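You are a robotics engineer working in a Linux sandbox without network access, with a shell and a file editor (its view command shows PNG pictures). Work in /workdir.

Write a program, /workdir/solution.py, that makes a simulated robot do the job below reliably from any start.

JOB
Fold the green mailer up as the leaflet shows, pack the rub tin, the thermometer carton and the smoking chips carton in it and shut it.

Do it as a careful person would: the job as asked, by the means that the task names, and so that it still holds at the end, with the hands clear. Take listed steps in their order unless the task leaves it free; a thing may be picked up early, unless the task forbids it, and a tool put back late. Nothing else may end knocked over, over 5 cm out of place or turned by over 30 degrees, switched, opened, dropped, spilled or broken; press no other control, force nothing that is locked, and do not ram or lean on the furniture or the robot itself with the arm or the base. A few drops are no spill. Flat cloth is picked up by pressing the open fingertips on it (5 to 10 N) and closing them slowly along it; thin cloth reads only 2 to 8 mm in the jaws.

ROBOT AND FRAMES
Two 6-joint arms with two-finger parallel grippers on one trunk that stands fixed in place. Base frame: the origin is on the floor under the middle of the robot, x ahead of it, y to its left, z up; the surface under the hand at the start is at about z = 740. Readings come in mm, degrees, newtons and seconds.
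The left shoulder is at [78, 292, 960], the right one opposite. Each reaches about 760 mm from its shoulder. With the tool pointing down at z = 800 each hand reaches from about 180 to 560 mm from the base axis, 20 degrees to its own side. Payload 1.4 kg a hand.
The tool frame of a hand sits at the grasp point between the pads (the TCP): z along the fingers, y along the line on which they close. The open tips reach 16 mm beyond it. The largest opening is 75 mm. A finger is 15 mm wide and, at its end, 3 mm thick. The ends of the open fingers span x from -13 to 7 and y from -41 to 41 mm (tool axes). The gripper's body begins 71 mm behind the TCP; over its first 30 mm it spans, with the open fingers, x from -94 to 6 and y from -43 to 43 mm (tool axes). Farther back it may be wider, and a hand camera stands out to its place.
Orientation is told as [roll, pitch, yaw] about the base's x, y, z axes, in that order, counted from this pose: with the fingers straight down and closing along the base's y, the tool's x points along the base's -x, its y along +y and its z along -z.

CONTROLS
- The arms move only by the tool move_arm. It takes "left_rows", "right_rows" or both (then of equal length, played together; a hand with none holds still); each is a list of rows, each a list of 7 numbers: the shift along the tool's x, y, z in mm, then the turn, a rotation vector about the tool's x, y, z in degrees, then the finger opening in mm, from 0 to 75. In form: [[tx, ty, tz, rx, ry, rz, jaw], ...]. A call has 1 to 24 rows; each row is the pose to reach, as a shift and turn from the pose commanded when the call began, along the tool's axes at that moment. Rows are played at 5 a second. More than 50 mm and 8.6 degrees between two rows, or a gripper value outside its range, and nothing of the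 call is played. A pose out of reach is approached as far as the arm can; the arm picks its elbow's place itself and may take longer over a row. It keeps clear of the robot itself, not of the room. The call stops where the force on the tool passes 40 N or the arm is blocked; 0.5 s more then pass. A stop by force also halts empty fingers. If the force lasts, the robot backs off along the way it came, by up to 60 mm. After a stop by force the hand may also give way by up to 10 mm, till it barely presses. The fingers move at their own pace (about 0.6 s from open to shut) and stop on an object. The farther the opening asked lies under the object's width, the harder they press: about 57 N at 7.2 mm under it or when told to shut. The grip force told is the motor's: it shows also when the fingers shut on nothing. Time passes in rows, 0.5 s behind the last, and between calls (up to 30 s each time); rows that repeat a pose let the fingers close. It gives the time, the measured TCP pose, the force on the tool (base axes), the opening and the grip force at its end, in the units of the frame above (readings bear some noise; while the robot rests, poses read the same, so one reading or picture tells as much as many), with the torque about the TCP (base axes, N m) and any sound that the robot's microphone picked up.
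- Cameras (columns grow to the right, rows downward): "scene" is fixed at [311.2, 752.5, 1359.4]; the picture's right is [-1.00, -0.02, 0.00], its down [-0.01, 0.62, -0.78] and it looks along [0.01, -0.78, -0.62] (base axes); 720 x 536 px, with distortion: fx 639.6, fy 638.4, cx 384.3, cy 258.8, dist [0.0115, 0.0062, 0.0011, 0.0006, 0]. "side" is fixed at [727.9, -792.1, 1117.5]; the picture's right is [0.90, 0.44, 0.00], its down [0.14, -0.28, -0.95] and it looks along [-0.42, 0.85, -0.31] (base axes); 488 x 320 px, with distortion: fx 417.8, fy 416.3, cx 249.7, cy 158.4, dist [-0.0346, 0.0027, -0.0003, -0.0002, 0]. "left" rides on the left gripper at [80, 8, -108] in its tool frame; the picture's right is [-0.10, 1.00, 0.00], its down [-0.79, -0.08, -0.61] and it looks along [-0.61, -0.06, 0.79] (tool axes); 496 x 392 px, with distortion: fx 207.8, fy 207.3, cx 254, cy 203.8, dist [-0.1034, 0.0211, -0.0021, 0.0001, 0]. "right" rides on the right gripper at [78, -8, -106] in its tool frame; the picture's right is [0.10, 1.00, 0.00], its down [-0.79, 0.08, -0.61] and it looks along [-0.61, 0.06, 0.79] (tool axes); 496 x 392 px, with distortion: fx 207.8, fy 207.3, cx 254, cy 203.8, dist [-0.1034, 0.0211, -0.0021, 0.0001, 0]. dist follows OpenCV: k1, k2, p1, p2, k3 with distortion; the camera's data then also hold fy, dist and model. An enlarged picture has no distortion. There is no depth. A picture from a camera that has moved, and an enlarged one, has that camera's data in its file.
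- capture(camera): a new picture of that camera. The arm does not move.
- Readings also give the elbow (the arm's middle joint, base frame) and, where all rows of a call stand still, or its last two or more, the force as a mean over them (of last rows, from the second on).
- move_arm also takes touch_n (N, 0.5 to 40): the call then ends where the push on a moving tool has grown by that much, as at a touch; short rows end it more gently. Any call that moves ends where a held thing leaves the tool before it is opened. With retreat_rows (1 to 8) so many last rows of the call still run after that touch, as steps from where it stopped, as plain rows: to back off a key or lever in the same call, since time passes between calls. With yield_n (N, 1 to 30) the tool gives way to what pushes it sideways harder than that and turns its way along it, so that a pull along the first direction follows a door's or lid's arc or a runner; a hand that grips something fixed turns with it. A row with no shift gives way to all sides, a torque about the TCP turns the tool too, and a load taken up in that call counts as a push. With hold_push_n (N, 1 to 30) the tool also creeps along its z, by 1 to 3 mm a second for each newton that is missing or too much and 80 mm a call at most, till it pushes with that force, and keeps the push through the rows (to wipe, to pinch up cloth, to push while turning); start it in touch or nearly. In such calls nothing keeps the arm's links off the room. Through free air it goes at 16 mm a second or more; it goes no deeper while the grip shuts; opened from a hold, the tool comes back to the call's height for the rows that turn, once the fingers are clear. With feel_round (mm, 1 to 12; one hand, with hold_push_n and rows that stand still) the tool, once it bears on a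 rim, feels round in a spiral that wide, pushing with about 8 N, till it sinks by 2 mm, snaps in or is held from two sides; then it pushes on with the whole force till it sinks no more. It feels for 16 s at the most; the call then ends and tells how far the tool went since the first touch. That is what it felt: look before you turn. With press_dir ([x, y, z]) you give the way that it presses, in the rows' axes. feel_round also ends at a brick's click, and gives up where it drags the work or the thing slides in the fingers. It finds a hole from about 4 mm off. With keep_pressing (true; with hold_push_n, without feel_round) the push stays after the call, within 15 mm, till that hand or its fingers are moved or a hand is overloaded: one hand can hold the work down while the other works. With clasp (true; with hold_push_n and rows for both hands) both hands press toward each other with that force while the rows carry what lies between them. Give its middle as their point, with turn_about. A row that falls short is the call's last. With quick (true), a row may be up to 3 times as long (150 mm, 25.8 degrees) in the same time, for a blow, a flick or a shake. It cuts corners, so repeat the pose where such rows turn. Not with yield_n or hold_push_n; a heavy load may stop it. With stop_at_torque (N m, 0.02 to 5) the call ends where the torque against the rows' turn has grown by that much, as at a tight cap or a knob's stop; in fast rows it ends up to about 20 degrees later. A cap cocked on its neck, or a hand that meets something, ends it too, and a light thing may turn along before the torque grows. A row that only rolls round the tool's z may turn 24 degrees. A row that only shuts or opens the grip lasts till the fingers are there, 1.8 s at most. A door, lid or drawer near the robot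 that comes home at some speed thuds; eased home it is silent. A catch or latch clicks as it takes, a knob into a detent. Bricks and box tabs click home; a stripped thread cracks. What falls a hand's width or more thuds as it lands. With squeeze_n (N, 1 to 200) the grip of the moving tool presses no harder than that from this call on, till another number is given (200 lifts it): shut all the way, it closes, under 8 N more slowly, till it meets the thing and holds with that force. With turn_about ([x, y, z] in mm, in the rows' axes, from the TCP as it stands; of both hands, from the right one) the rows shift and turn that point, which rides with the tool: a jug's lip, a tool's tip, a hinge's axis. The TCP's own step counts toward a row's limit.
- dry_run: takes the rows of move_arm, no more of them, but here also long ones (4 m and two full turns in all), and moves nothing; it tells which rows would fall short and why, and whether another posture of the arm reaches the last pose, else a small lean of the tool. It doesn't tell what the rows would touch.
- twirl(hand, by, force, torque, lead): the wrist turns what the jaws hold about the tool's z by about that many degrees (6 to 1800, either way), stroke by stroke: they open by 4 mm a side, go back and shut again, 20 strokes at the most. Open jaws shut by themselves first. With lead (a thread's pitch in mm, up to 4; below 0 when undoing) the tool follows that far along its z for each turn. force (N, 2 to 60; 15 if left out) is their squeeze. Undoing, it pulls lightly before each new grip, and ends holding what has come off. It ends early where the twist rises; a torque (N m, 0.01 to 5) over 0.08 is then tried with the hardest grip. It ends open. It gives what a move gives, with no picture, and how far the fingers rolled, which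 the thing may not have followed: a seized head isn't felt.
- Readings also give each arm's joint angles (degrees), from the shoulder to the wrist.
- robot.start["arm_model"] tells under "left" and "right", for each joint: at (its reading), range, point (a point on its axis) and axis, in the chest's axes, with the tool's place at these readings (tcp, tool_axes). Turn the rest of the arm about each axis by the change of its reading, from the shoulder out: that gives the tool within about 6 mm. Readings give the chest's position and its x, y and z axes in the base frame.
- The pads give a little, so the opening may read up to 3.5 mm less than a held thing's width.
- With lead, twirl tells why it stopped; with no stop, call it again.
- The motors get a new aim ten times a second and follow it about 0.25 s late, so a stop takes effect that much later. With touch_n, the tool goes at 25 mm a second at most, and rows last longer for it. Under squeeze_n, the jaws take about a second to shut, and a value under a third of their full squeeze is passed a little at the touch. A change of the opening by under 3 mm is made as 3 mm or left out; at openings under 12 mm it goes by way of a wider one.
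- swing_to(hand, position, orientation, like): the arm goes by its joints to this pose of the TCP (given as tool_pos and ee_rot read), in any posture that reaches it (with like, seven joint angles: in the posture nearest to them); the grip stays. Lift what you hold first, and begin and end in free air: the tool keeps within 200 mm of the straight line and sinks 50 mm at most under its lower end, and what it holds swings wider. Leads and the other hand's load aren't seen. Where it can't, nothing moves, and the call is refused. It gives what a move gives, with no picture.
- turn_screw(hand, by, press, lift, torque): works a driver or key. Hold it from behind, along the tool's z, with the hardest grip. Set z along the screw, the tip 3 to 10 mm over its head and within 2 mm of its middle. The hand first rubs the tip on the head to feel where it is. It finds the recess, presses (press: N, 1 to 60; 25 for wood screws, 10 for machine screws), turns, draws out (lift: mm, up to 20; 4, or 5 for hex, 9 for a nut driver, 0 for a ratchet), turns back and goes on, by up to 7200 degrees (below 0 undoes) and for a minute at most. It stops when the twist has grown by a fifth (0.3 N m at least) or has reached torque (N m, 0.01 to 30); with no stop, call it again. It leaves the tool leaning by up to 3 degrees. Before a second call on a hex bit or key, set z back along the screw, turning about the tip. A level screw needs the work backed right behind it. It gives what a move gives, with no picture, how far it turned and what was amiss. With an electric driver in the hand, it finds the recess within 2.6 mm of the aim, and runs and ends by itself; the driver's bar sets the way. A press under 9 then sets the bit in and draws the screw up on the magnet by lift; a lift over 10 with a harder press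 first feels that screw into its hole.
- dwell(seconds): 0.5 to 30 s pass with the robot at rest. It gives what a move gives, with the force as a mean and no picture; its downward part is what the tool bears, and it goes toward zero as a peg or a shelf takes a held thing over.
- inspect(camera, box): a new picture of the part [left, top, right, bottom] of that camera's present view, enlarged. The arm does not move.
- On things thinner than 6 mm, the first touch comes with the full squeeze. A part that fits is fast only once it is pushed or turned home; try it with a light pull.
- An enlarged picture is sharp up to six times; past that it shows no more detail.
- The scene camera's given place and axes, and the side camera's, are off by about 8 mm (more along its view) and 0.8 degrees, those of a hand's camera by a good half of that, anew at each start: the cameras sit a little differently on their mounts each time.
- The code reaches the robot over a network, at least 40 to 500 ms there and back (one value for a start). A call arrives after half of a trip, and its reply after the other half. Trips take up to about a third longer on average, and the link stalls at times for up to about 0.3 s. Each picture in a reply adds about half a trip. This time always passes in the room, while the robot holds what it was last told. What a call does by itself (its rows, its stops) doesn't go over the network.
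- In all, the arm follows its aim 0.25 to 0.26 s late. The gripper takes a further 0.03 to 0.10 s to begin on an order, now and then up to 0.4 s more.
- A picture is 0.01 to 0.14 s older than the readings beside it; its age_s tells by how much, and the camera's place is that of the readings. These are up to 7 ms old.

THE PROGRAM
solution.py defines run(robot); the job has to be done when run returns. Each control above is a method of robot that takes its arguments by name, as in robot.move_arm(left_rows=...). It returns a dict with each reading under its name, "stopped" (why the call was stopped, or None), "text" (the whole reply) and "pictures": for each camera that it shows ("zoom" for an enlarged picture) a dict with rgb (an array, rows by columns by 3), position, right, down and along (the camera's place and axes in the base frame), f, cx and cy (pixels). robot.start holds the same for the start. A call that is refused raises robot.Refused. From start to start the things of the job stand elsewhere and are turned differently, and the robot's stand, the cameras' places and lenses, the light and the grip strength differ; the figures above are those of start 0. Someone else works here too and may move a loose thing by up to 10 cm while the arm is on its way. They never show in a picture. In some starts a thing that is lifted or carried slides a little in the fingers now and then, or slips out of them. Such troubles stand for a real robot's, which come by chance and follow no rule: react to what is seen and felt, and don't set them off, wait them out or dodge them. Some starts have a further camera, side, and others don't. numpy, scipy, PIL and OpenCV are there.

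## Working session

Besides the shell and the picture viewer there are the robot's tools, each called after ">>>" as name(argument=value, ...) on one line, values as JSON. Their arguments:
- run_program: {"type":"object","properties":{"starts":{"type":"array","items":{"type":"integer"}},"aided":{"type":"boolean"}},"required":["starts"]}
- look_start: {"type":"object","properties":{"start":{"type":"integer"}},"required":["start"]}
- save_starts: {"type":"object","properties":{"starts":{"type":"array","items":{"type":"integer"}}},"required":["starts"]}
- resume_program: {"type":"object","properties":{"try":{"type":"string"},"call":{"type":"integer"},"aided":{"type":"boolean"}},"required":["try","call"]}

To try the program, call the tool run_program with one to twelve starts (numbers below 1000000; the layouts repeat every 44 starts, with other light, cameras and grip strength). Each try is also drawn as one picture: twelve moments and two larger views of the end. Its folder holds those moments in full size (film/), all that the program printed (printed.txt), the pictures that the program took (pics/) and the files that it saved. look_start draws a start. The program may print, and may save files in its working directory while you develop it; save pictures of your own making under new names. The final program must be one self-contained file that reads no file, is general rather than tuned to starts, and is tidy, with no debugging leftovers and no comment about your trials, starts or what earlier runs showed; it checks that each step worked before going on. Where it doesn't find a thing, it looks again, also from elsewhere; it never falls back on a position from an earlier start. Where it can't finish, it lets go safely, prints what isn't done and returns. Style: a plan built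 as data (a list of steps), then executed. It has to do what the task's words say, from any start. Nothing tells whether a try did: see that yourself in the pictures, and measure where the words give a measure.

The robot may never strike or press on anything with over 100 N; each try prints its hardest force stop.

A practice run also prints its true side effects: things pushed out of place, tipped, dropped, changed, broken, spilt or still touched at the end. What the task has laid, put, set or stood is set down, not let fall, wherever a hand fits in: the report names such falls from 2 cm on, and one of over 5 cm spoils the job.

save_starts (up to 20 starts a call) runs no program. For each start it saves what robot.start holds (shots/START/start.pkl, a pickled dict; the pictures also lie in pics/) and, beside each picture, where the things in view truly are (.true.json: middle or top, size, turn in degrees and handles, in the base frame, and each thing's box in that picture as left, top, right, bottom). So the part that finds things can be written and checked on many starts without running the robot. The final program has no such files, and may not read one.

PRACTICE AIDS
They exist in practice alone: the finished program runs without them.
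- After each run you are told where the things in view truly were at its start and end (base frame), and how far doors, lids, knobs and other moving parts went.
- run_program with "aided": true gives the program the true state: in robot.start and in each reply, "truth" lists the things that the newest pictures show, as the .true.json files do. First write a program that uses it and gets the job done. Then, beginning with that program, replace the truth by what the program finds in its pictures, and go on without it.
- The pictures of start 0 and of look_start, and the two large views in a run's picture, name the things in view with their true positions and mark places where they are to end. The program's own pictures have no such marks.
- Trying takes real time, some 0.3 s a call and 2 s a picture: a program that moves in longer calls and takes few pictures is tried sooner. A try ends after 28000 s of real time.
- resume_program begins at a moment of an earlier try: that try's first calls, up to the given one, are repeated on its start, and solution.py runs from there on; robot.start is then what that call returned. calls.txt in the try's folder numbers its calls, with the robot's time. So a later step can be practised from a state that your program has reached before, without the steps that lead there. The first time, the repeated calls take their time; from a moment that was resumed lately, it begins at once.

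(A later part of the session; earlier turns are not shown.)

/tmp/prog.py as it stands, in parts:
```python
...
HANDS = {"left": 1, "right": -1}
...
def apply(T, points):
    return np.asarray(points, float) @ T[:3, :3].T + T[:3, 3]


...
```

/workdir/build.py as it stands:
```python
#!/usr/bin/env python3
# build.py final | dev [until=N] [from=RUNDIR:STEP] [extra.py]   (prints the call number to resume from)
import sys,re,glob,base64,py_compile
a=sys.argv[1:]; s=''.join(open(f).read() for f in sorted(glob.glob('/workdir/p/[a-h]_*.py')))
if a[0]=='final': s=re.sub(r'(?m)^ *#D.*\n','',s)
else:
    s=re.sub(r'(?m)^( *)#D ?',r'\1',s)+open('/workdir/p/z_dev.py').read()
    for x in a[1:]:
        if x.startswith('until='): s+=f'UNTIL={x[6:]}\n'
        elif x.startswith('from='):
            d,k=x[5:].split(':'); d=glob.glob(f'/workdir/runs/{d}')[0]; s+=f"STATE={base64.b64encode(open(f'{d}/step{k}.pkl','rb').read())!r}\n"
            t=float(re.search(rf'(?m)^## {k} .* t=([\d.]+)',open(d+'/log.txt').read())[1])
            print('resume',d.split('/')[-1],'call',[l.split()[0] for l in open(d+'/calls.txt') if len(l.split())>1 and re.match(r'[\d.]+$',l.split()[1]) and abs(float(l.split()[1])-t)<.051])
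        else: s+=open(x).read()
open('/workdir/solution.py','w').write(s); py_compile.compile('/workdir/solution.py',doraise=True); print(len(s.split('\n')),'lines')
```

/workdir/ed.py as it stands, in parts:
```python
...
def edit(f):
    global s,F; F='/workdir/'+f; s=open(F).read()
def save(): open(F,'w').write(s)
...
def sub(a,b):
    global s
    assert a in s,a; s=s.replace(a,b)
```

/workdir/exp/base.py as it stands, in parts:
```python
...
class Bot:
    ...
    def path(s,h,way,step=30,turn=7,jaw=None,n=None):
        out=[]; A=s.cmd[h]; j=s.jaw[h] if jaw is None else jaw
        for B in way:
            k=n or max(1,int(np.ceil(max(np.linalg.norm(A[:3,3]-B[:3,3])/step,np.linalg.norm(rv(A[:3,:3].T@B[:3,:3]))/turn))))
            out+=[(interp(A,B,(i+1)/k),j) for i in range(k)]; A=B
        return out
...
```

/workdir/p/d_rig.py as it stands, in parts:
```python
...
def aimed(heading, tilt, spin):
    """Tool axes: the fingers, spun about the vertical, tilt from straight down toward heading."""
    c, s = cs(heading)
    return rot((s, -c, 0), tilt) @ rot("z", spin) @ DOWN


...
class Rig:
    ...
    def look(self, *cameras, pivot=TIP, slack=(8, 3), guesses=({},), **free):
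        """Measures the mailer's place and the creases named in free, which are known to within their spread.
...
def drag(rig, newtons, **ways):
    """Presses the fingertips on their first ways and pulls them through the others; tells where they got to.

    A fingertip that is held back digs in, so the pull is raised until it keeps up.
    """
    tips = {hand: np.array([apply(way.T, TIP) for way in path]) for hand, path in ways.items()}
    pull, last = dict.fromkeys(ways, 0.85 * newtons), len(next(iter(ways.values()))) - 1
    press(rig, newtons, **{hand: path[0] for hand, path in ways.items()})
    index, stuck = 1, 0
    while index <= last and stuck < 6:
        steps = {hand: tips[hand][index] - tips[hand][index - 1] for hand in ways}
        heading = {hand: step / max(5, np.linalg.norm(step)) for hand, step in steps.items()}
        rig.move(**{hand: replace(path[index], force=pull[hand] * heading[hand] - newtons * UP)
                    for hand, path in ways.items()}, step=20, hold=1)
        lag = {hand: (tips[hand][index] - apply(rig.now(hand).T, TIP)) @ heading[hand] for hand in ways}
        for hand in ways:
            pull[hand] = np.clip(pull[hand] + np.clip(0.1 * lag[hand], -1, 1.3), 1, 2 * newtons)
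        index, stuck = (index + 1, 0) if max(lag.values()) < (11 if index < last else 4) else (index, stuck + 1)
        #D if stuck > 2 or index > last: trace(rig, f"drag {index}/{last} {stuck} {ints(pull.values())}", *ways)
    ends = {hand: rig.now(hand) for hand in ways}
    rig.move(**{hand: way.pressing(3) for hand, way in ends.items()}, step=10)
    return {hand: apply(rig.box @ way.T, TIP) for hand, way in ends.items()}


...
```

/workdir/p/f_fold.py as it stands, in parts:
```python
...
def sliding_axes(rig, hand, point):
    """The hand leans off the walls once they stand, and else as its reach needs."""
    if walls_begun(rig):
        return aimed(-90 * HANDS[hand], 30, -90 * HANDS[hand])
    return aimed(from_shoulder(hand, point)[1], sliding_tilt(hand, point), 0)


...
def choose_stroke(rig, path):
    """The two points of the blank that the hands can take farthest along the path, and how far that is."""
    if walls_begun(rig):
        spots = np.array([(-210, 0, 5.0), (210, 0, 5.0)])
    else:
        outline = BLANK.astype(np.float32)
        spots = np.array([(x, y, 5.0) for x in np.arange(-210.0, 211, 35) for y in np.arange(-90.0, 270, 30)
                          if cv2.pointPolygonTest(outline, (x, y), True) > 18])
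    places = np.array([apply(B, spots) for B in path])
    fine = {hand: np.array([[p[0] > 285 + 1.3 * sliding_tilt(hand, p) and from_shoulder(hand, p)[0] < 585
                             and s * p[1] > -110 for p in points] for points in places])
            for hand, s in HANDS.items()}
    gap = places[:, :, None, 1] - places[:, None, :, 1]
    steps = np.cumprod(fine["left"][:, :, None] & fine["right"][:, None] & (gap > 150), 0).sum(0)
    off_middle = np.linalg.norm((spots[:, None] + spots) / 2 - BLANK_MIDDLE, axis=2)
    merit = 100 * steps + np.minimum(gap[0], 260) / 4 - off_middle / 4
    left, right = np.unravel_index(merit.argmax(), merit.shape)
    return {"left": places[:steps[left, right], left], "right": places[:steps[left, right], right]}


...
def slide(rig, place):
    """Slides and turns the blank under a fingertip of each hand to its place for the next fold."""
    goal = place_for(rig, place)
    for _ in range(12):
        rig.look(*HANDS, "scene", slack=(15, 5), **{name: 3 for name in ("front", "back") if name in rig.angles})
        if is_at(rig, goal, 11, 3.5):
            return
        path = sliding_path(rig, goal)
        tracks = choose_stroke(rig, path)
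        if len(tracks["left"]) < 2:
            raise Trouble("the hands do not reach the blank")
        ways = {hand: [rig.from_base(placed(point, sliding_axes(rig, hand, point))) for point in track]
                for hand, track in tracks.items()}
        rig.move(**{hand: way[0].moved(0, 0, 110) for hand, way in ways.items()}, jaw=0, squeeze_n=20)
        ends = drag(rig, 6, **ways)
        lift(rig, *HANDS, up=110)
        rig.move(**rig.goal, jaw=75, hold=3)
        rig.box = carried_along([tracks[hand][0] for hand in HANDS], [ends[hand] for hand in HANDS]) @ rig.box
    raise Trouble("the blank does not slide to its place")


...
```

```bash
cd /workdir && cat p/g_lid.py p/e_setup.py && cat lg.sh && cat ed.py
```

```text
# ---------------------------------------------------------------- the lid

ACROSS_FLAP = np.array([[0, 0, -1.0], [-1, 0, 0], [0, 1, 0]])  # fingers in a panel's plane, from its right


def on_flap(angles, flap, x, y, slant, back_off=0.0):
    """The fingers on both faces of a flap, reaching in from the right at a slant."""
    F = frames(angles)[flap]
    R = F[:3, :3] @ rot("z", slant) @ ACROSS_FLAP
    return placed(apply(F, [x, y, 1.5]) - back_off * R[:, 2], R)


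def look_at_lid(rig, guesses=({},), **free):
    park(rig, *HANDS)
    rig.look(*HANDS, *rig.fixed, guesses=guesses, slack=(12, 4), **{"back": 2, "lid": 4, "tuck": 4, **free})


def bend_tuck(rig):
    """Gives the lid's front flap a first bend. Bent more, it would no longer hold the lid shut."""
    look_at_lid(rig, ({}, {"tuck": 36}), tuck=8)
    if rig.angles["tuck"] > 24:
        return
    centre_box(rig)
    angles = dict(rig.angles)

    def at(tuck, newtons=0.0, back_off=0.0):
        bent = {**angles, "tuck": tuck, "lid": angles["lid"] + np.interp(tuck, [0, 60], [0, -2])}
        return replace(on_flap(bent, "tuck", 48, 262.2, 45, back_off), force=newtons * np.array([0, 0.35, -1]))

    start = angles["tuck"]
    rig.as_right("left", [at(start, back_off=70), at(start)], jaw=40, hold=1)
    rig.as_right("left", at(start), jaw=0, squeeze_n=25, hold=3)
    rig.as_right("left", [at(a, np.interp(a, [0, 15], [2, 5])) for a in np.linspace(start, 82, 12)], hold=1)
    #D trace(rig, "bent", "left")
    rig.as_right("left", [at(a, np.interp(a, [42, 82], [0, 5])) for a in np.linspace(82, 42, 7)])
    rig.as_right("left", at(42), jaw=40, hold=2)
    rig.as_right("left", at(42, back_off=65))
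    rig.angles["tuck"] = 38
    look_at_lid(rig, ({}, {"tuck": 10}), tuck=8)
    if rig.angles["tuck"] < 24:
        raise Trouble("the lid's flap did not take the bend")


WINGS = [f"{hand}_wing" for hand in HANDS]


def astride_wing(angles, wing, push=0.0, gap=0.0):
    """One finger on the wing's outer face; the other comes up behind the lid as the wing folds over."""
    point, normal = on_panel({**angles, "right_wing": wing}, "right_wing", 125, 168)
    point = point - (1.5 + gap) * normal
    lid = frames(angles)["lid"]
    height = apply(inv(lid), point)[2]
    jaw = np.clip(height + np.interp(wing, [90, 120, 170], [12, 3, -2]), 7, 58) if wing >= 90 else 56
    R = lid[:3, :3] @ rot("x", -90) @ aimed(180, 78, 180)
    way = placed(point, R, np.array([0.5, -np.sign(R[1, 1]) * (jaw / 2 + 1.6), 17]))
    return replace(way, force=np.array([-push, 0, -0.3 * push]), jaw=jaw)


def start_wings(rig):
    """Bends both of the lid's wings forward at once, so that the box stays where it is."""
    look_at_lid(rig, ({}, dict.fromkeys(WINGS, 45)), **dict.fromkeys(WINGS, 8))
    if min(rig.angles[wing] for wing in WINGS) > 28:
        return
    centre_box(rig)
    angles = dict(rig.angles)

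    def at(share, back_off=0.0):
        """Each hand, this share of the way from its wing's present angle to 94 degrees."""
        return {hand: for_hand(hand, on_flap({**angles, "right_wing": angles[wing] * (1 - share) + 94 * share},
                                             "right_wing", 122, 176, 20, back_off))
                for hand, wing in zip(HANDS, WINGS)}

    def through(shares, newtons):
        rig.move(**{hand: [at(share)[hand].pressing(newtons) for share in shares] for hand in HANDS}, hold=1)

    rig.move(**at(0, 60), jaw=40)
    rig.move(**at(0), hold=1)
    rig.move(**at(0), jaw=0, squeeze_n=20, hold=3)
    through(np.linspace(0, 1, 14), 1)
    #D trace(rig, "bent", *HANDS)
    through(np.linspace(1, 0.5, 7), 0)
    rig.move(**at(0.5), jaw=30, hold=2)
    rig.move(**at(0.5, 50))
    rig.angles.update(dict.fromkeys(WINGS, 45))
    look_at_lid(rig, ({}, *({wing: 0} for wing in WINGS)), **dict.fromkeys(WINGS, 8))
    if min(rig.angles[wing] for wing in WINGS) < 28:
        raise Trouble("a wing did not take the bend")


def finish_wings(rig):
    """Squeezes both wings over onto the lid; they spring back to a right angle."""
    for seconds in (3, 15, 30, None):
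        look_at_lid(rig, ({}, dict.fromkeys(WINGS, 45), dict.fromkeys(WINGS, 85)), **dict.fromkeys(WINGS, 8))
        start = min(rig.angles[wing] for wing in WINGS)
        if start > 82:
            return
        if seconds is None:
            raise Trouble("the wings do not stay in")
        centre_box(rig)
        rig.both(astride_wing(rig.angles, start).moved(45, 0, 14), hold=3)
        rig.look(*HANDS, lid=4, **dict.fromkeys(WINGS, 6))
        angles = dict(rig.angles)
        rig.both(astride_wing(angles, start, gap=6), squeeze_n=15, hold=1)
        for first, last in ((start, 90), (90, 130), (130, 165)):
            rig.both([astride_wing(angles, a, np.interp(a, [46, 90, 130, 150, 170], [0, 2.8, 3.5, 3, 0]))
                      for a in np.linspace(first, last, 6)], step=10, hold=2)
        rig.wait(seconds)
        #D trace(rig, "wings", *HANDS)
        rig.both([astride_wing(angles, a) for a in np.linspace(160, 90, 6)]
                 + [astride_wing(angles, 90).moved(70, 0, 21)], step=15)
        rig.angles.update(dict.fromkeys(WINGS, 88))


def on_tuck(angles, lid, tuck, lean, jaw):
    """The front finger on the flap's outer face, with the rear finger behind the lid."""
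    point = on_panel({**angles, "lid": lid, "tuck": tuck}, "tuck", 0, 269.2)[0]
    R = leaning(-35, lean, 180)
    side = -np.sign(R[1, 1]) * (jaw / 2 + np.interp(lid + tuck, [70, 130], [2, 0]))
    return placed(point, R, np.array([5, side, 17.5])).opened(jaw)


def over_corner(angles, lid, depth, jaw):
    """The rear finger flat on the lid, this far from the flap's crease; the front finger holds the flap in."""
    point = on_panel({**angles, "lid": lid}, "lid", 0, 222.2 - depth)[0]
    R = leaning(-35, lid, 180)
    return placed(point, R, np.array([5, np.sign(R[1, 1]) * (jaw / 2 + 0.3), 17.5])).opened(jaw)


def on_lid(angles, lid):
    """A fingertip of the left hand on the lid."""
    point = on_panel({**angles, "lid": lid}, "lid", -48, 192.2)[0]
    return placed(point + 2.5 * UP, leaning(25, 10, 0), TIP + 1.5 * UP)


def take_lid(rig):
    """Wedges the lid's corner between the right fingers, the flap bent in. Gives the depth of the grip."""
    angles = dict(rig.angles)
    lid, tuck = angles["lid"], angles["tuck"]
    near = on_tuck(angles, lid, tuck - 12, 16, 72)
    rig.go("right", [near.moved(110, 0, 35), near.moved(0, 3, 25), near], squeeze_n=15, hold=1)
    # stage: lid, flap, the hand's lean, push, its direction, opening
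    keys = [(0, lid, tuck, 16, 0, -30, 72), (1, lid + 4, tuck + 15, 14, 2, -22, 72),
            (2, lid + 6, max(80, tuck + 20), 10, 3, -4, 68), (3, lid + 6, 104, 6, 3, 2, 60)]
    ways = []
    for stage in np.linspace(0, 3, 10):
        lid_now, tuck_now, lean, push, direction, jaw = keyed(stage, keys)
        c, s = cs(direction)
        ways.append(replace(on_tuck(angles, lid_now, tuck_now, lean, jaw), force=push * np.array([0, s, -c])))
    rig.go("right", ways, step=10, hold=2)
    #D trace(rig, "push", "right")
    depth = 16.5
    rig.go("right", over_corner(angles, lid + 7, depth - 4, 52).pressing(3), step=5)
    for _ in range(4):
        way = over_corner(angles, lid + 7, depth, 45).pressing(3)
        rig.go("right", way, step=4, hold=2)
        _, y, z = apply(rig.now("right").T, way.at)
        lack = 22.5 - (99.7 - np.hypot(y - 51.5, z - 72.5))
        if abs(lack) < 1.5:
            break
        depth += np.clip(lack, -6, 6)
    rig.go("right", over_corner(angles, lid + 7, depth, 41).pressing(3), hold=2)
    #D trace(rig, f"wedge {depth:.0f}", "right")
    rig.angles.update(lid=lid + 7, tuck=120)
    return depth


def shut_lid(rig):
    """Turns the lid down with its flap held in, and presses it home with the other hand."""
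    look_at_lid(rig, tuck=8, **dict.fromkeys(WINGS, 5))
    centre_box(rig)
    depth = take_lid(rig)
    rig.look("left", *rig.fixed, lid=5, tuck=8)
    for first, last in ((rig.angles["lid"], 33), (33, 55)):
        rig.go("right", [over_corner(rig.angles, a, depth, 41).pressing(np.interp(a, [10, 25], [3, 4]))
                         for a in np.linspace(first, last, 6)], step=8, hold=2)
        #D trace(rig, f"turn {last}", "right")
    rig.angles["lid"] = 60
    rig.look("left", *rig.fixed, slack=(10, 3), lid=6, tuck=8)
    angles, lid = dict(rig.angles), rig.angles["lid"]
    rig.go("left", [on_lid(angles, lid).moved(0, 0, 45), on_lid(angles, lid).moved(0, 0, 6)], jaw=0, hold=1)
    rig.go("left", on_lid(angles, max(lid, 61)).pressing(4), step=4, hold=2)
    #D trace(rig, "second", "left")
    off = -2 * frames(angles)["lid"][:3, 2]
    rig.go("right", [over_corner(angles, lid, d, jaw).moved(*off) for d, jaw in ((14, 44), (4, 46), (-12, 46))],
           step=8, hold=1)
    #D trace(rig, "let go", "left")
    rig.go("right", over_corner(angles, lid, -12, 50).moved(60, -30, 50))
    park(rig, "right")
    for angle, newtons in ((75, 4), (86, 5), (90, 10)):
        rig.go("left", on_lid(angles, angle).pressing(newtons), step=6, hold=1)
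    #D trace(rig, "pressed", "left")
    rig.wait(25)
    lift(rig, "left", up=90)
    rig.angles.update(lid=90, tuck=90)
    look_at_lid(rig, ({}, {"lid": 75}, {"lid": 55, "tuck": 70}), lid=8)
    if rig.angles["lid"] < 85:
        raise Trouble("the lid does not stay shut")


# ---------------------------------------------------------------- finding and calibrating

def find_blank(rig):
    """Finds the flat blank anywhere on the table."""
    for tilt in (0, 25):
        raise_hands(rig, *HANDS, tilt=tilt)
        views = [rig.view(camera) for camera in (*HANDS, "scene")]
        for view in views[:2]:
            view.slack, view.pivot = (8, 2.5), view.T[:3, 3]
        fit = fit_mailer(views, search_mailer(views, on_table(380, 0, 0), {}, 280, 180), {}, {}, (20, 6))
        #D seen(rig, "all", views, fit, {})
        if fit.sound and fit.matched > 500:
            rig.box = fit.box
            return
    raise Trouble("the flat mailer is not in view")


def calibrate(rig):
    """Learns the arms' and the cameras' errors from pictures of the flat blank and of the fingertips."""
    middle = np.clip(apply(rig.box, BLANK_MIDDLE)[:2], [345, -90], [450, 90])
    sightings, views = [], {hand: [] for hand in HANDS}
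    for ahead, aside, height, tilt, turn, spin in ((20, 130, 170, 15, 0, 0), (0, 100, 110, 30, -45, -30),
                                                   (10, 90, 100, 25, 45, 40), (-10, 120, 70, 10, 0, 0)):
        rig.move(**{hand: reaching(rig, hand, np.r_[middle + [ahead, s * aside], TABLE + height],
                                   tilt, s * turn, s * spin) for hand, s in HANDS.items()},
                 hold=3, step=45, jaw=75)
        for hand in HANDS:
            view = rig.view(hand)
            views[hand].append(view)
            camera = locate_camera(view, inv(rig.box) @ view.T)
            if camera is not None:
                sightings.append((hand, read_joints(rig.reply, hand), camera))
    if min(sum(s[0] == hand for s in sightings) for hand in HANDS) < 2:
        raise Trouble("the hand cameras see too little of the blank")
    tips = np.array([[6.3, -39.1, 16], [6.3, 39.1, 16]])
    tip_pixels = {hand: fingertip_pixels(views[hand][0].project(tips, rig.mount[hand]),
                                         np.max([view.rgb.max(2) for view in views[hand]], 0).astype(np.float32))
                  for hand in HANDS}

    def unpack(x):
        arms = dict(zip(HANDS, x[3:].reshape(2, 12)))
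        return (rig.box @ twist([x[0], x[1], 0, 0, 0, x[2]]), {h: USUAL_SAG + arms[h][:6] for h in HANDS},
                {h: rig.mount[h] @ twist(arms[h][6:]) for h in HANDS})

    def errors(x):
        box, sag, mount = unpack(x)
        out = [x[:3] / [6, 6, 0.8], x[3:] / np.tile([0.7, 1, 1.5, 2, 1.5, 2, 4, 4, 8, 0.45, 0.45, 0.45], 2)]
        out += [(views[h][0].project(tips, mount[h]) - tip_pixels[h]).ravel() / 0.4 for h in HANDS]
        for hand, q, camera in sightings:
            E = inv(forward(hand, q + sag[hand]) @ mount[hand]) @ box @ camera
            E = mount[hand] @ E @ inv(mount[hand])
            out += [E[:3, 3] / 0.9, rotvec(E[:3, :3]) / 0.3]
        return np.concatenate(out)

    fit = least_squares(errors, np.zeros(27), loss="soft_l1")
    #D log("  cal", len(sightings), fit.x, "rms", round(np.std(fit.fun), 2), round(np.abs(fit.fun).max(), 1))
    if np.median(np.abs(fit.fun)) > 1.5:
        raise Trouble("the pictures of the blank do not agree")
    rig.box, rig.sag, rig.mount = unpack(fit.x)
    raise_hands(rig, *HANDS)
    for camera in rig.fixed:
        view = rig.view(camera)
        fit = fit_mailer([view], rig.box, {}, {}, (0.3, 0.1))
        #D seen(rig, camera, [view], fit, {})
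        if fit.matched > 300:
            rig.fixed[camera], rig.fixed_slack[camera] = fit.camera_moves[0] @ view.T, (4, 0.7)


def overlook(rig, names):
    """Finds these things on the table, and returns the views taken for it."""
    views, best = [], {}
    for tilt in (0, 28, -12):
        raise_hands(rig, *HANDS, tilt=tilt)
        for view in [rig.view(camera) for camera in (*HANDS, *(rig.fixed if tilt <= 0 else ()))]:
            views.append(view)
            for name in names:
                found = find_thing(view, THINGS[name])
                if found and (name not in best or found[0] < best[name][0]):
                    best[name] = found
        if len(best) == len(names) and (tilt or rig.free_to):
            rig.things.update({name: found[1] for name, found in best.items()})
            #D seen_things(rig, names)
            return views
    raise Trouble("not found: " + ", ".join(name for name in names if name not in best))


def survey(rig):
    """Finds the things, and the part of the table that is clear of the leaflet's stand."""
    distances = [leaflet_distance(view, rig.box) for view in overlook(rig, list(THINGS))]
    distances = [distance - 35 for distance in distances if distance is not None]
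    rig.free_to = max(np.median(distances) if len(distances) > 2 else 0, apply(rig.box, BLANK_RIM)[:, 0].max() + 10)
    rig.free_from = np.clip(apply(rig.box, BLANK_RIM)[:, 0].min() + 100, 270, 360)
    #D log("  leaflet", ints(distances), rig.free_to)


#!/bin/bash
# lg.sh [run number or -] [start or -] [grep -E pattern] [width]
cd /workdir; n=$1; [ -z "$n" -o "$n" = - ] && n=$(ls runs | tail -1 | cut -d_ -f1); s=$2; [ -z "$s" -o "$s" = - ] && s='*'
for d in runs/${n}_start$s; do echo "== $d"; grep -E "${3:-.}" $d/log.txt | cut -c1-${4:-190}; done
# exec(open('/workdir/ed.py').read()) ; edit(f); sub(a,b); rep(a,b,new); save()
def edit(f):
    global s,F; F='/workdir/'+f; s=open(F).read()
def save(): open(F,'w').write(s)
def rep(a,b,new):
    global s
    i=s.index(a); j=s.index(b,i); s=s[:i]+new+s[j:]
def sub(a,b):
    global s
    assert a in s,a; s=s.replace(a,b)
```

```bash
cd /workdir && cat > /tmp/e.py <<'EOF'
exec(open('/workdir/ed.py').read())
edit('p/f_fold.py')
sub("return aimed(-90 * HANDS[hand], 30, -90 * HANDS[hand])","return aimed(-115 * HANDS[hand], 33, -90 * HANDS[hand])")
sub("(x, y), True) > 18])","(x, y), True) > 27])")
sub("places = np.array([apply(B, spots) for B in path])","places = np.array([apply(B, spots) for B in path[:17]])")
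sub("for _ in range(12):\n        rig.look(*HANDS, \"scene\", slack=(15, 5)","for _ in range(16):\n        rig.look(*HANDS, \"scene\", slack=(15, 5)")
sub("ends = drag(rig, 6, **ways)","ends = drag(rig, 7.5, **ways)")
save()
edit('p/d_rig.py')
sub("0.85 * newtons","0.65 * newtons")
sub("np.clip(0.1 * lag[hand], -1, 1.3)","np.clip(0.1 * lag[hand], -1.5, 1.3)")
save()
EOF
python3 /tmp/e.py && ./build.py dev && sed -n 1,80p loc2.py | head -120
```

```text
2117 lines
# local replica run of the real program: loc2.py "x=430,y=0,yaw=-90,free=800,fw=..."|SNAP first last [seed=N] [key=val sim params] ; snapshots loc/sK.pkl
import sys,time,re,glob; from sim import *
import sim as simmod
def setup(start,seed=None,quiet=False,extra=None,**P):
    os.chdir('/workdir/loc'); G={'__name__':'__main__'}
    src=re.sub(r'(?m)^( *)#D ?',r'\1',''.join(open(f).read() for f in sorted(glob.glob('/workdir/p/[a-h]_*.py'))))+open('/workdir/p/z_dev.py').read()+(open('/workdir/'+extra).read() if extra else '')
    open('/tmp/prog.py','w').write(src); exec(compile(src,'/tmp/prog.py','exec'),G); Rig,SHORT=G['Rig'],G['SHORT']; rig=Rig.__new__(Rig); sim=Sim(**P); rng=np.random.default_rng(seed); noise=seed is not None
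    if '=' in start:
        A=eval('dict('+start+')'); B=G['on_table'](A.pop('x',430),A.pop('y',0),A.pop('yaw',-90)); free=A.pop('free',800); items=A.pop('items',{})
        cmd={h:G['placed']([330,230*SG[h],990],G['aimed'](0,0,0)).T for h in SG}; jaw={h:75. for h in SG}; sim.place(B,A,cmd,jaw,{n:v for n,v in zip(ITEMS,items)}); sim.run(1.); sim.touched()
        rig.__dict__.update(sag={h:np.zeros(6) for h in SG},drift={h:np.zeros(3) for h in SG},fixed={'scene':0},command=dict(cmd),jaw=jaw,goal={},box=B,angles={n:np.ravel(A[s])[0] for n,s in SHORT.items() if s in A},things={},packed=[],carried=None,free_from=360,free_to=free,clicks=0)
        for n,v in zip(ITEMS,items): rig.things[n]=G['on_table'](*v)
    else:
        st,b=pickle.load(open(f'/workdir/loc/{start}.pkl','rb')); sim.load(b); rig.__dict__.update(st); rig.goal={h:G['Way'](**w) for h,w in st['goal'].items()}
    sim.start=rig.reply=sim.reply(); rig.robot=G['Spy'](sim); sim.lines=[]
    MUTE=r'[LR](tip|mid).\|(fw|base|.iw|.ow|l|tf|bw|.[fb]e|.lw|.wt|rub|thermometer|smoking)$|[fb]e\|.(ow|wt|iw)|base\||thermometer\|sm|smoking\|[rt]|rub\|smok|[bf]w\|.[iow][wt]|.[io]w\|.[ilow][wt]|^l\|.lw|fw\|tf'
    def log(*a):
        l=re.sub(r'\[ +','[',re.sub(r'(?<=\S)  +',' ',' '.join(map(str,a)))); c=sim.touched(MUTE); l+=(' <'+c+'>' if c else ''); sim.lines.append(l)
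        if not quiet and (not l.startswith('  look') or c): print(l[:220])
    def look(s,*cams,pivot=None,slack=None,guesses=None,**free):
        B=sim.body('base'); s.box=G['on_table'](*(B[:2,3]+noise*rng.normal(size=2)*1.2),np.degrees(np.arctan2(B[1,0],B[0,0]))+noise*rng.normal()*.5); A=sim.angles()
        s.angles={**s.angles,**{n:A[SHORT[n]]+noise*rng.normal()*1.5 for n in free}}; s.reply=sim.reply()
    def begin(rig,step):
        k=G['PLAN'].index(step); st={n:v for n,v in rig.__dict__.items() if n not in('robot','reply','goal')}; st['goal']={h:dict(w.__dict__) for h,w in rig.goal.items()}
        if seed is None: pickle.dump((st,sim.dump()),open(f'/workdir/loc/s{k}.pkl','wb'))
        log(f'## {k} {step.name} t={sim.d.time:.0f}',G['tell']())
    def item(n): T=sim.body(n); return T@pose([0,0,-8],np.eye(3))
    def overlook(rig,names): G['raise_hands'](rig,*SG); rig.things.update({n:item(n) for n in names})
    G.update(log=log,begin=begin,sim=sim,overlook=overlook,look_at_thing=lambda rig,hand,n,floor=740: item(n)); Rig.look=look
    return sim,G,rig
def play(sim,G,rig,first,last):
    for step in G['PLAN'][first:last+1]:
        step.tries=1
        if G['carry_out'](rig,step) is not None: return False
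    if last+1<len(G['PLAN']): G['begin'](rig,G['PLAN'][last+1])
    G['log']('END',G['tell'](every=True)); return True
if __name__=='__main__':
    sim,G,rig=setup(sys.argv[1],**{a.split('=')[0]:eval(a.split('=',1)[1]) for a in sys.argv[4:]}); t=time.time()
    play(sim,G,rig,int(sys.argv[2]),int(sys.argv[3])); print('real',round(time.time()-t),'sim',round(sim.d.time))
    if sim.film: sim.sheet()
```

>>> run_program(starts=[16,0,2,23], aided=true)

```text
start 16: the program ran to its end; ended at 926 s after 531 calls; force stops 0; side effects: none; picture: runs/048_start16/film.png
truly, at the start (base frame, mm): green mailer middle [384.0, 6.0, 741.0], turned -92.0 degrees; rub tin middle [377.0, 312.0, 748.0], turned 58.0 degrees; green mailer inside top [388.0, 6.0, 743.0], turned -92.0 degrees; thermometer carton middle [599.0, -280.0, 748.0], turned 98.0 degrees; smoking chips carton middle [612.0, 310.0, 748.0], turned -140.0 degrees; green mailer left wall top middle [391.0, 174.0, 741.0], turned to -0.0 degrees (shut 90.0, open 0.0); green mailer left outer wall middle [389.0, 135.0, 741.0], turned to -0.0 degrees (shut 90.0, open 0.0); green mailer left inner wall middle [393.0, 212.0, 741.0], turned to -0.0 degrees (shut 90.0, open 0.0); green mailer left front ear middle [303.0, 123.0, 741.0], turned to -0.0 degrees (shut 90.0, open 0.0); green mailer right front ear middle [294.0, -103.0, 741.0], turned to -0.0 degrees (shut 90.0, open 0.0); green mailer left back ear middle [474.0, 116.0, 741.0], turned to 0.0 degrees (shut 90.0, open 0.0); green mailer front wall middle [297.0, 10.0, 741.0], turned to 0.0 degrees (shut 90.0, open 0.0); green mailer right outer wall middle [379.0, -122.0, 741.0], turned to -0.0 degrees (shut 90.0, open 0.0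); green mailer right wall top middle [377.0, -161.0, 741.0], turned to -0.0 degrees (shut 90.0, open 0.0); green mailer back wall middle [471.0, 3.0, 741.0], turned to -0.0 degrees (shut 90.0, open 0.0); green mailer right inner wall middle [376.0, -199.0, 741.0], turned to -0.0 degrees (shut 90.0, open 0.0)
truly, at the end (base frame, mm): green mailer middle [419.0, 3.0, 741.0], turned -89.0 degrees; rub tin middle [419.0, -5.0, 783.0], turned -92.0 degrees; smoking chips carton middle [420.0, 3.0, 767.0], turned 91.0 degrees; green mailer left lid wing middle [475.0, 113.0, 861.0], turned to 0.0 degrees (shut 90.0, open 0.0); green mailer right lid wing middle [478.0, -104.0, 861.0], turned to 0.0 degrees (shut 90.0, open 0.0); green mailer right wall top middle [421.0, -87.0, 813.0], turned to 75.5 degrees (shut 90.0, open 0.0); green mailer left wall top middle [417.0, 94.0, 813.0], turned to 79.7 degrees (shut 90.0, open 0.0); green mailer right front ear middle [391.0, -87.0, 776.0], turned to 89.5 degrees (shut 90.0, open 0.0); green mailer right outer wall middle [421.0, -90.0, 777.0], turned to 89.8 degrees (shut 90.0, open 0.0); green mailer left front ear middle [388.0, 93.0, 776.0], turned to 89.5 degrees (shut 90.0, open 0.0); green mailer left outer wall middle [417.0, 97.0, 777.0], turned to 89.7 degrees (shut 90.0, open 0.0); green mailer right inner wall middle [421.0, -83.0, 780.0], turned to 103.8 degrees (shut 90.0, open 0.0); green mailer left inner wall middle [418.0, 90.0, 779.0], turned to 99.6 degrees (shut 90.0, open 0.0); green mailer right back ear middle [451.0, -86.0, 776.0], turned to 89.5 degrees (shut 90.0, open 0.0); green mailer left back ear middle [448.0, 94.0, 776.0], turned to 89.5 degrees (shut 90.0, open 0.0); green mailer tuck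 flap middle [483.0, 5.0, 944.0], turned to -1.4 degrees (shut 90.0, open 0.0)
truly, parts that move: green mailer left wall top turns from 90 (shut) to 0 (open) degrees: -0 at the start, -0.4 to 93.2 on the way, 79.7 at the end; green mailer left outer wall turns from 90 (shut) to 0 (open) degrees: -0 at the start, -2.7 to 90.3 on the way, 89.7 at the end; green mailer left inner wall turns from 90 (shut) to 0 (open) degrees: -0 at the start, -0 to 107 on the way, 99.6 at the end; green mailer left front ear turns from 90 (shut) to 0 (open) degrees: -0 at the start, -37 to 172 on the way, 89.5 at the end; green mailer right front ear turns from 90 (shut) to 0 (open) degrees: -0 at the start, -37 to 165.8 on the way, 89.5 at the end; green mailer left back ear turns from 90 (shut) to 0 (open) degrees: 0 at the start, -44.1 to 166.6 on the way, 89.5 at the end; green mailer front wall turns from 90 (shut) to 0 (open) degrees: 0 at the start, 0 to 151.2 on the way, 88.2 at the end; green mailer right outer wall turns from 90 (shut) to 0 (open) degrees: -0 at the start, -0 to 90.3 on the way, 89.8 at the end

start 0: the program ran to its end; ended at 1012 s after 502 calls; force stops 0; side effects: none; picture: runs/048_start0/film.png
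truly, at the start (base frame, mm): green mailer middle [237.0, -20.0, 741.0], turned -95.0 degrees; rub tin middle [345.0, 331.0, 748.0], turned 16.0 degrees; green mailer inside top [241.0, -20.0, 743.0], turned -95.0 degrees; thermometer carton middle [254.0, -349.0, 748.0], turned 124.0 degrees; smoking chips carton middle [482.0, 179.0, 748.0], turned 145.0 degrees; green mailer right back ear middle [313.0, -140.0, 741.0], turned to 0.0 degrees (shut 90.0, open 0.0); green mailer right outer wall middle [226.0, -148.0, 741.0], turned to -0.0 degrees (shut 90.0, open 0.0); green mailer right wall top middle [223.0, -187.0, 741.0], turned to -0.0 degrees (shut 90.0, open 0.0); green mailer right lid wing middle [399.0, -142.0, 741.0], turned to 0.0 degrees (shut 90.0, open 0.0); green mailer left inner wall middle [255.0, 185.0, 741.0], turned to -0.0 degrees (shut 90.0, open 0.0); green mailer left wall top middle [252.0, 147.0, 741.0], turned to -0.0 degrees (shut 90.0, open 0.0); green mailer back wall middle [324.0, -27.0, 741.0], turned to -0.0 degrees (shut 90.0, open 0.0); green mailer right inner wall middle [219.0, -225.0, 741.0], turned to -0.0 degrees (shut 90.0, open 0.0); green mailer left outer wall middle [248.0, 109.0, 741.0], turned to -0.0 degrees (shut 90.0, open 0.0); green mailer left back ear middle [332.0, 85.0, 741.0], turned to 0.0 degrees (shut 90.0, open 0.0); green mailer lid middle [409.0, -35.0, 741.0], turned to -0.0 degrees (shut 90.0, open 0.0)
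truly, at the end (base frame, mm): green mailer middle [422.0, -1.0, 741.0], turned -88.0 degrees; rub tin middle [345.0, 383.0, 748.0], turned 91.0 degrees; green mailer inside top [426.0, -1.0, 743.0], turned -88.0 degrees; thermometer carton middle [254.0, -349.0, 748.0], turned 124.0 degrees; smoking chips carton middle [461.0, 406.0, 748.0], turned -179.0 degrees; green mailer left lid wing middle [466.0, 109.0, 862.0], turned to -0.5 degrees (shut 90.0, open 0.0); green mailer left inner wall middle [416.0, 133.0, 801.0], turned to 60.1 degrees (shut 90.0, open 0.0); green mailer left wall top middle [415.0, 158.0, 774.0], turned to 52.5 degrees (shut 90.0, open 0.0); green mailer left front ear middle [388.0, 89.0, 776.0], turned to 86.5 degrees (shut 90.0, open 0.0); green mailer right lid wing middle [476.0, -107.0, 862.0], turned to -0.0 degrees (shut 90.0, open 0.0); green mailer left outer wall middle [416.0, 124.0, 756.0], turned to 24.0 degrees (shut 90.0, open 0.0); green mailer tuck flap middle [468.0, 1.0, 944.0], turned to 0.4 degrees (shut 90.0, open 0.0); green mailer left back ear middle [446.0, 90.0, 775.0], turned to 89.4 degrees (shut 90.0, open 0.0); green mailer lid middle [471.0, 1.0, 862.0], turned to 1.0 degrees (shut 90.0, open 0.0); green mailer right wall top middle [425.0, -91.0, 813.0], turned to 76.7 degrees (shut 90.0, open 0.0); green mailer front wall middle [369.0, -4.0, 777.0], turned to 88.0 degrees (shut 90.0, open 0.0)
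truly, parts that move: green mailer right back ear turns from 90 (shut) to 0 (open) degrees: 0 at the start, -68.7 to 159.5 on the way, 89.5 at the end; green mailer right outer wall turns from 90 (shut) to 0 (open) degrees: -0 at the start, -0 to 90.4 on the way, 89.7 at the end; green mailer right wall top turns from 90 (shut) to 0 (open) degrees: -0 at the start, -0.1 to 94 on the way, 76.7 at the end; green mailer right lid wing turns from 90 (shut) to 0 (open) degrees: 0 at the start, 0 to 0 on the way, -0 at the end; green mailer left inner wall turns from 90 (shut) to 0 (open) degrees: -0 at the start, -0 to 105.7 on the way, 60.1 at the end; green mailer left wall top turns from 90 (shut) to 0 (open) degrees: -0 at the start, -0.3 to 97.8 on the way, 52.5 at the end; green mailer back wall turns from 90 (shut) to 0 (open) degrees: -0 at the start, -0 to 160.3 on the way, 90.6 at the end; green mailer right inner wall turns from 90 (shut) to 0 (open) degrees: -0 at the start, -0 to 109.9 on the way, 102.5 at the end

start 2: the program ran to its end; ended at 2055 s after 1020 calls; force stops 0; side effects: none; picture: runs/048_start2/film.png
truly, at the start (base frame, mm): green mailer middle [379.0, -186.0, 741.0], turned -87.0 degrees; rub tin middle [635.0, 91.0, 748.0], turned 36.0 degrees; green mailer inside top [383.0, -186.0, 743.0], turned -87.0 degrees; thermometer carton middle [522.0, -478.0, 748.0], turned -112.0 degrees; smoking chips carton middle [507.0, 61.0, 748.0], turned -121.0 degrees; green mailer right front ear middle [299.0, -303.0, 741.0], turned to -0.0 degrees (shut 90.0, open 0.0); green mailer right outer wall middle [386.0, -315.0, 741.0], turned to -0.0 degrees (shut 90.0, open 0.0); green mailer right wall top middle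 [388.0, -353.0, 741.0], turned to -0.0 degrees (shut 90.0, open 0.0); green mailer right inner wall middle [390.0, -391.0, 741.0], turned to -0.0 degrees (shut 90.0, open 0.0); green mailer front wall middle [292.0, -191.0, 741.0], turned to 0.0 degrees (shut 90.0, open 0.0); green mailer right back ear middle [470.0, -294.0, 741.0], turned to 0.0 degrees (shut 90.0, open 0.0); green mailer back wall middle [466.0, -181.0, 741.0], turned to -0.0 degrees (shut 90.0, open 0.0); green mailer left front ear middle [287.0, -78.0, 741.0], turned to -0.0 degrees (shut 90.0, open 0.0); control knob middle [545.0, 488.0, 756.0], turned -65.0 degrees; green mailer right lid wing middle [556.0, -285.0, 741.0], turned to 0.0 degrees (shut 90.0, open 0.0); green mailer left outer wall middle [372.0, -57.0, 741.0], turned to -0.0 degrees (shut 90.0, open 0.0)
truly, at the end (base frame, mm): green mailer middle [416.0, -5.0, 741.0], turned -92.0 degrees; rub tin middle [416.0, -12.0, 783.0], turned -90.0 degrees; smoking chips carton middle [417.0, -6.0, 767.0], turned 88.0 degrees; green mailer left lid wing middle [477.0, 101.0, 862.0], turned to 0.0 degrees (shut 90.0, open 0.0); green mailer left wall top middle [420.0, 85.0, 813.0], turned to 79.3 degrees (shut 90.0, open 0.0); green mailer left front ear middle [390.0, 86.0, 776.0], turned to 89.5 degrees (shut 90.0, open 0.0); green mailer right lid wing middle [468.0, -115.0, 862.0], turned to -0.4 degrees (shut 90.0, open 0.0); green mailer left outer wall middle [420.0, 88.0, 777.0], turned to 89.7 degrees (shut 90.0, open 0.0); green mailer left inner wall middle [419.0, 81.0, 779.0], turned to 100.0 degrees (shut 90.0, open 0.0); green mailer left back ear middle [449.0, 84.0, 776.0], turned to 89.5 degrees (shut 90.0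, open 0.0); green mailer tuck flap middle [478.0, -8.0, 944.0], turned to -1.4 degrees (shut 90.0, open 0.0); green mailer right inner wall middle [412.0, -120.0, 813.0], turned to 59.3 degrees (shut 90.0, open 0.0); green mailer lid middle [472.0, -7.0, 862.0], turned to -1.1 degrees (shut 90.0, open 0.0); green mailer right wall top middle [410.0, -151.0, 793.0], turned to 49.9 degrees (shut 90.0, open 0.0); green mailer front wall middle [364.0, -3.0, 777.0], turned to 88.7 degrees (shut 90.0, open 0.0); green mailer right front ear middle [383.0, -94.0, 776.0], turned to 89.2 degrees (shut 90.0, open 0.0)
truly, parts that move: green mailer right front ear turns from 90 (shut) to 0 (open) degrees: -0 at the start, -78.8 to 172 on the way, 89.2 at the end; green mailer right outer wall turns from 90 (shut) to 0 (open) degrees: -0 at the start, -0 to 90.5 on the way, 42.5 at the end; green mailer right wall top turns from 90 (shut) to 0 (open) degrees: -0 at the start, -0.1 to 87.3 on the way, 49.9 at the end; green mailer right inner wall turns from 90 (shut) to 0 (open) degrees: -0 at the start, -0.1 to 105.5 on the way, 59.3 at the end; green mailer front wall turns from 90 (shut) to 0 (open) degrees: 0 at the start, 0 to 164.1 on the way, 88.7 at the end; green mailer right back ear turns from 90 (shut) to 0 (open) degrees: 0 at the start, -48.3 to 159.6 on the way, 85.8 at the end; green mailer back wall turns from 90 (shut) to 0 (open) degrees: -0 at the start, -0 to 154.3 on the way, 88.1 at the end; green mailer left front ear turns from 90 (shut) to 0 (open) degrees: -0 at the start, -78.8 to 166.1 on the way, 89.5 at the end

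start 23: the program ran to its end; ended at 913 s after 424 calls; force stops 0; side effects: none; picture: runs/048_start23/film.png
truly, at the start (base frame, mm): green mailer middle [471.0, -160.0, 741.0], turned 88.0 degrees; rub tin middle [510.0, 183.0, 748.0], turned -180.0 degrees; green mailer inside top [467.0, -160.0, 743.0], turned 88.0 degrees; thermometer carton middle [344.0, -421.0, 748.0], turned 145.0 degrees; smoking chips carton middle [377.0, 250.0, 748.0], turned -25.0 degrees; green mailer back wall middle [384.0, -158.0, 741.0], turned to -0.0 degrees (shut 90.0, open 0.0); green mailer lid middle [299.0, -155.0, 741.0], turned to -0.0 degrees (shut 90.0, open 0.0); green mailer left lid wing middle [296.0, -263.0, 741.0], turned to 0.0 degrees (shut 90.0, open 0.0); green mailer left back ear middle [382.0, -270.0, 741.0], turned to 0.0 degrees (shut 90.0, open 0.0); green mailer tuck flap middle [217.0, -152.0, 741.0], turned to -0.0 degrees (shut 90.0, open 0.0); green mailer right lid wing middle [303.0, -47.0, 741.0], turned to 0.0 degrees (shut 90.0, open 0.0); green mailer right back ear middle [389.0, -45.0, 741.0], turned to 0.0 degrees (shut 90.0, open 0.0); green mailer left outer wall middle [467.0, -289.0, 741.0], turned to -0.0 degrees (shut 90.0, open 0.0); green mailer right inner wall middle [478.0, 45.0, 741.0], turned to -0.0 degrees (shut 90.0, open 0.0); green mailer right wall top middle [477.0, 7.0, 741.0], turned to -0.0 degrees (shut 90.0, open 0.0); green mailer left wall top middle [466.0, -328.0, 741.0], turned to -0.0 degrees (shut 90.0, open 0.0)
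truly, at the end (base frame, mm): green mailer middle [369.0, -8.0, 742.0], turned -86.0 degrees; rub tin middle [469.0, 394.0, 748.0], turned 179.0 degrees; green mailer inside top [373.0, -8.0, 743.0], turned -86.0 degrees; thermometer carton middle [344.0, -421.0, 748.0], turned 145.0 degrees; smoking chips carton middle [366.0, 372.0, 748.0], turned -91.0 degrees; green mailer left inner wall middle [357.0, 198.0, 742.0], turned to 0.2 degrees (shut 90.0, open 0.0); green mailer left wall top middle [359.0, 160.0, 742.0], turned to -0.2 degrees (shut 90.0, open 0.0); green mailer left outer wall middle [361.0, 121.0, 742.0], turned to 0.0 degrees (shut 90.0, open 0.0); green mailer left front ear middle [277.0, 99.0, 742.0], turned to 0.0 degrees (shut 90.0, open 0.0); green mailer left back ear middle [448.0, 110.0, 742.0], turned to -0.0 degrees (shut 90.0, open 0.0); green mailer right inner wall middle [382.0, -213.0, 742.0], turned to -0.0 degrees (shut 90.0, open 0.0); green mailer right wall top middle [380.0, -175.0, 742.0], turned to 0.2 degrees (shut 90.0, open 0.0); green mailer right outer wall middle [377.0, -137.0, 742.0], turned to 0.0 degrees (shut 90.0, open 0.0); green mailer right front ear middle [291.0, -126.0, 742.0], turned to 0.0 degrees (shut 90.0, open 0.0); green mailer right back ear middle [462.0, -115.0, 742.0], turned to 0.1 degrees (shut 90.0, open 0.0); green mailer left lid wing middle [534.0, 111.0, 742.0], turned to -0.0 degrees (shut 90.0, open 0.0)
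truly, parts that move: green mailer back wall turns from 90 (shut) to 0 (open) degrees: -0 at the start, -0 to 6.3 on the way, 0.5 at the end; green mailer lid turns from 90 (shut) to 0 (open) degrees: -0 at the start, -0.4 to -0 on the way, -0.3 at the end; green mailer left lid wing turns from 90 (shut) to 0 (open) degrees: 0 at the start, 0 to 0.1 on the way, -0 at the end; green mailer left back ear turns from 90 (shut) to 0 (open) degrees: 0 at the start, 0 to 0 on the way, -0 at the end; green mailer tuck flap turns from 90 (shut) to 0 (open) degrees: -0 at the start, -0.9 to -0 on the way, -0.9 at the end; green mailer right lid wing turns from 90 (shut) to 0 (open) degrees: 0 at the start, 0 to 0 on the way, 0 at the end; green mailer right back ear turns from 90 (shut) to 0 (open) degrees: 0 at the start, 0 to 11 on the way, 0.1 at the end; green mailer left outer wall turns from 90 (shut) to 0 (open) degrees: -0 at the start, -0.1 to -0 on the way, 0 at the end
```

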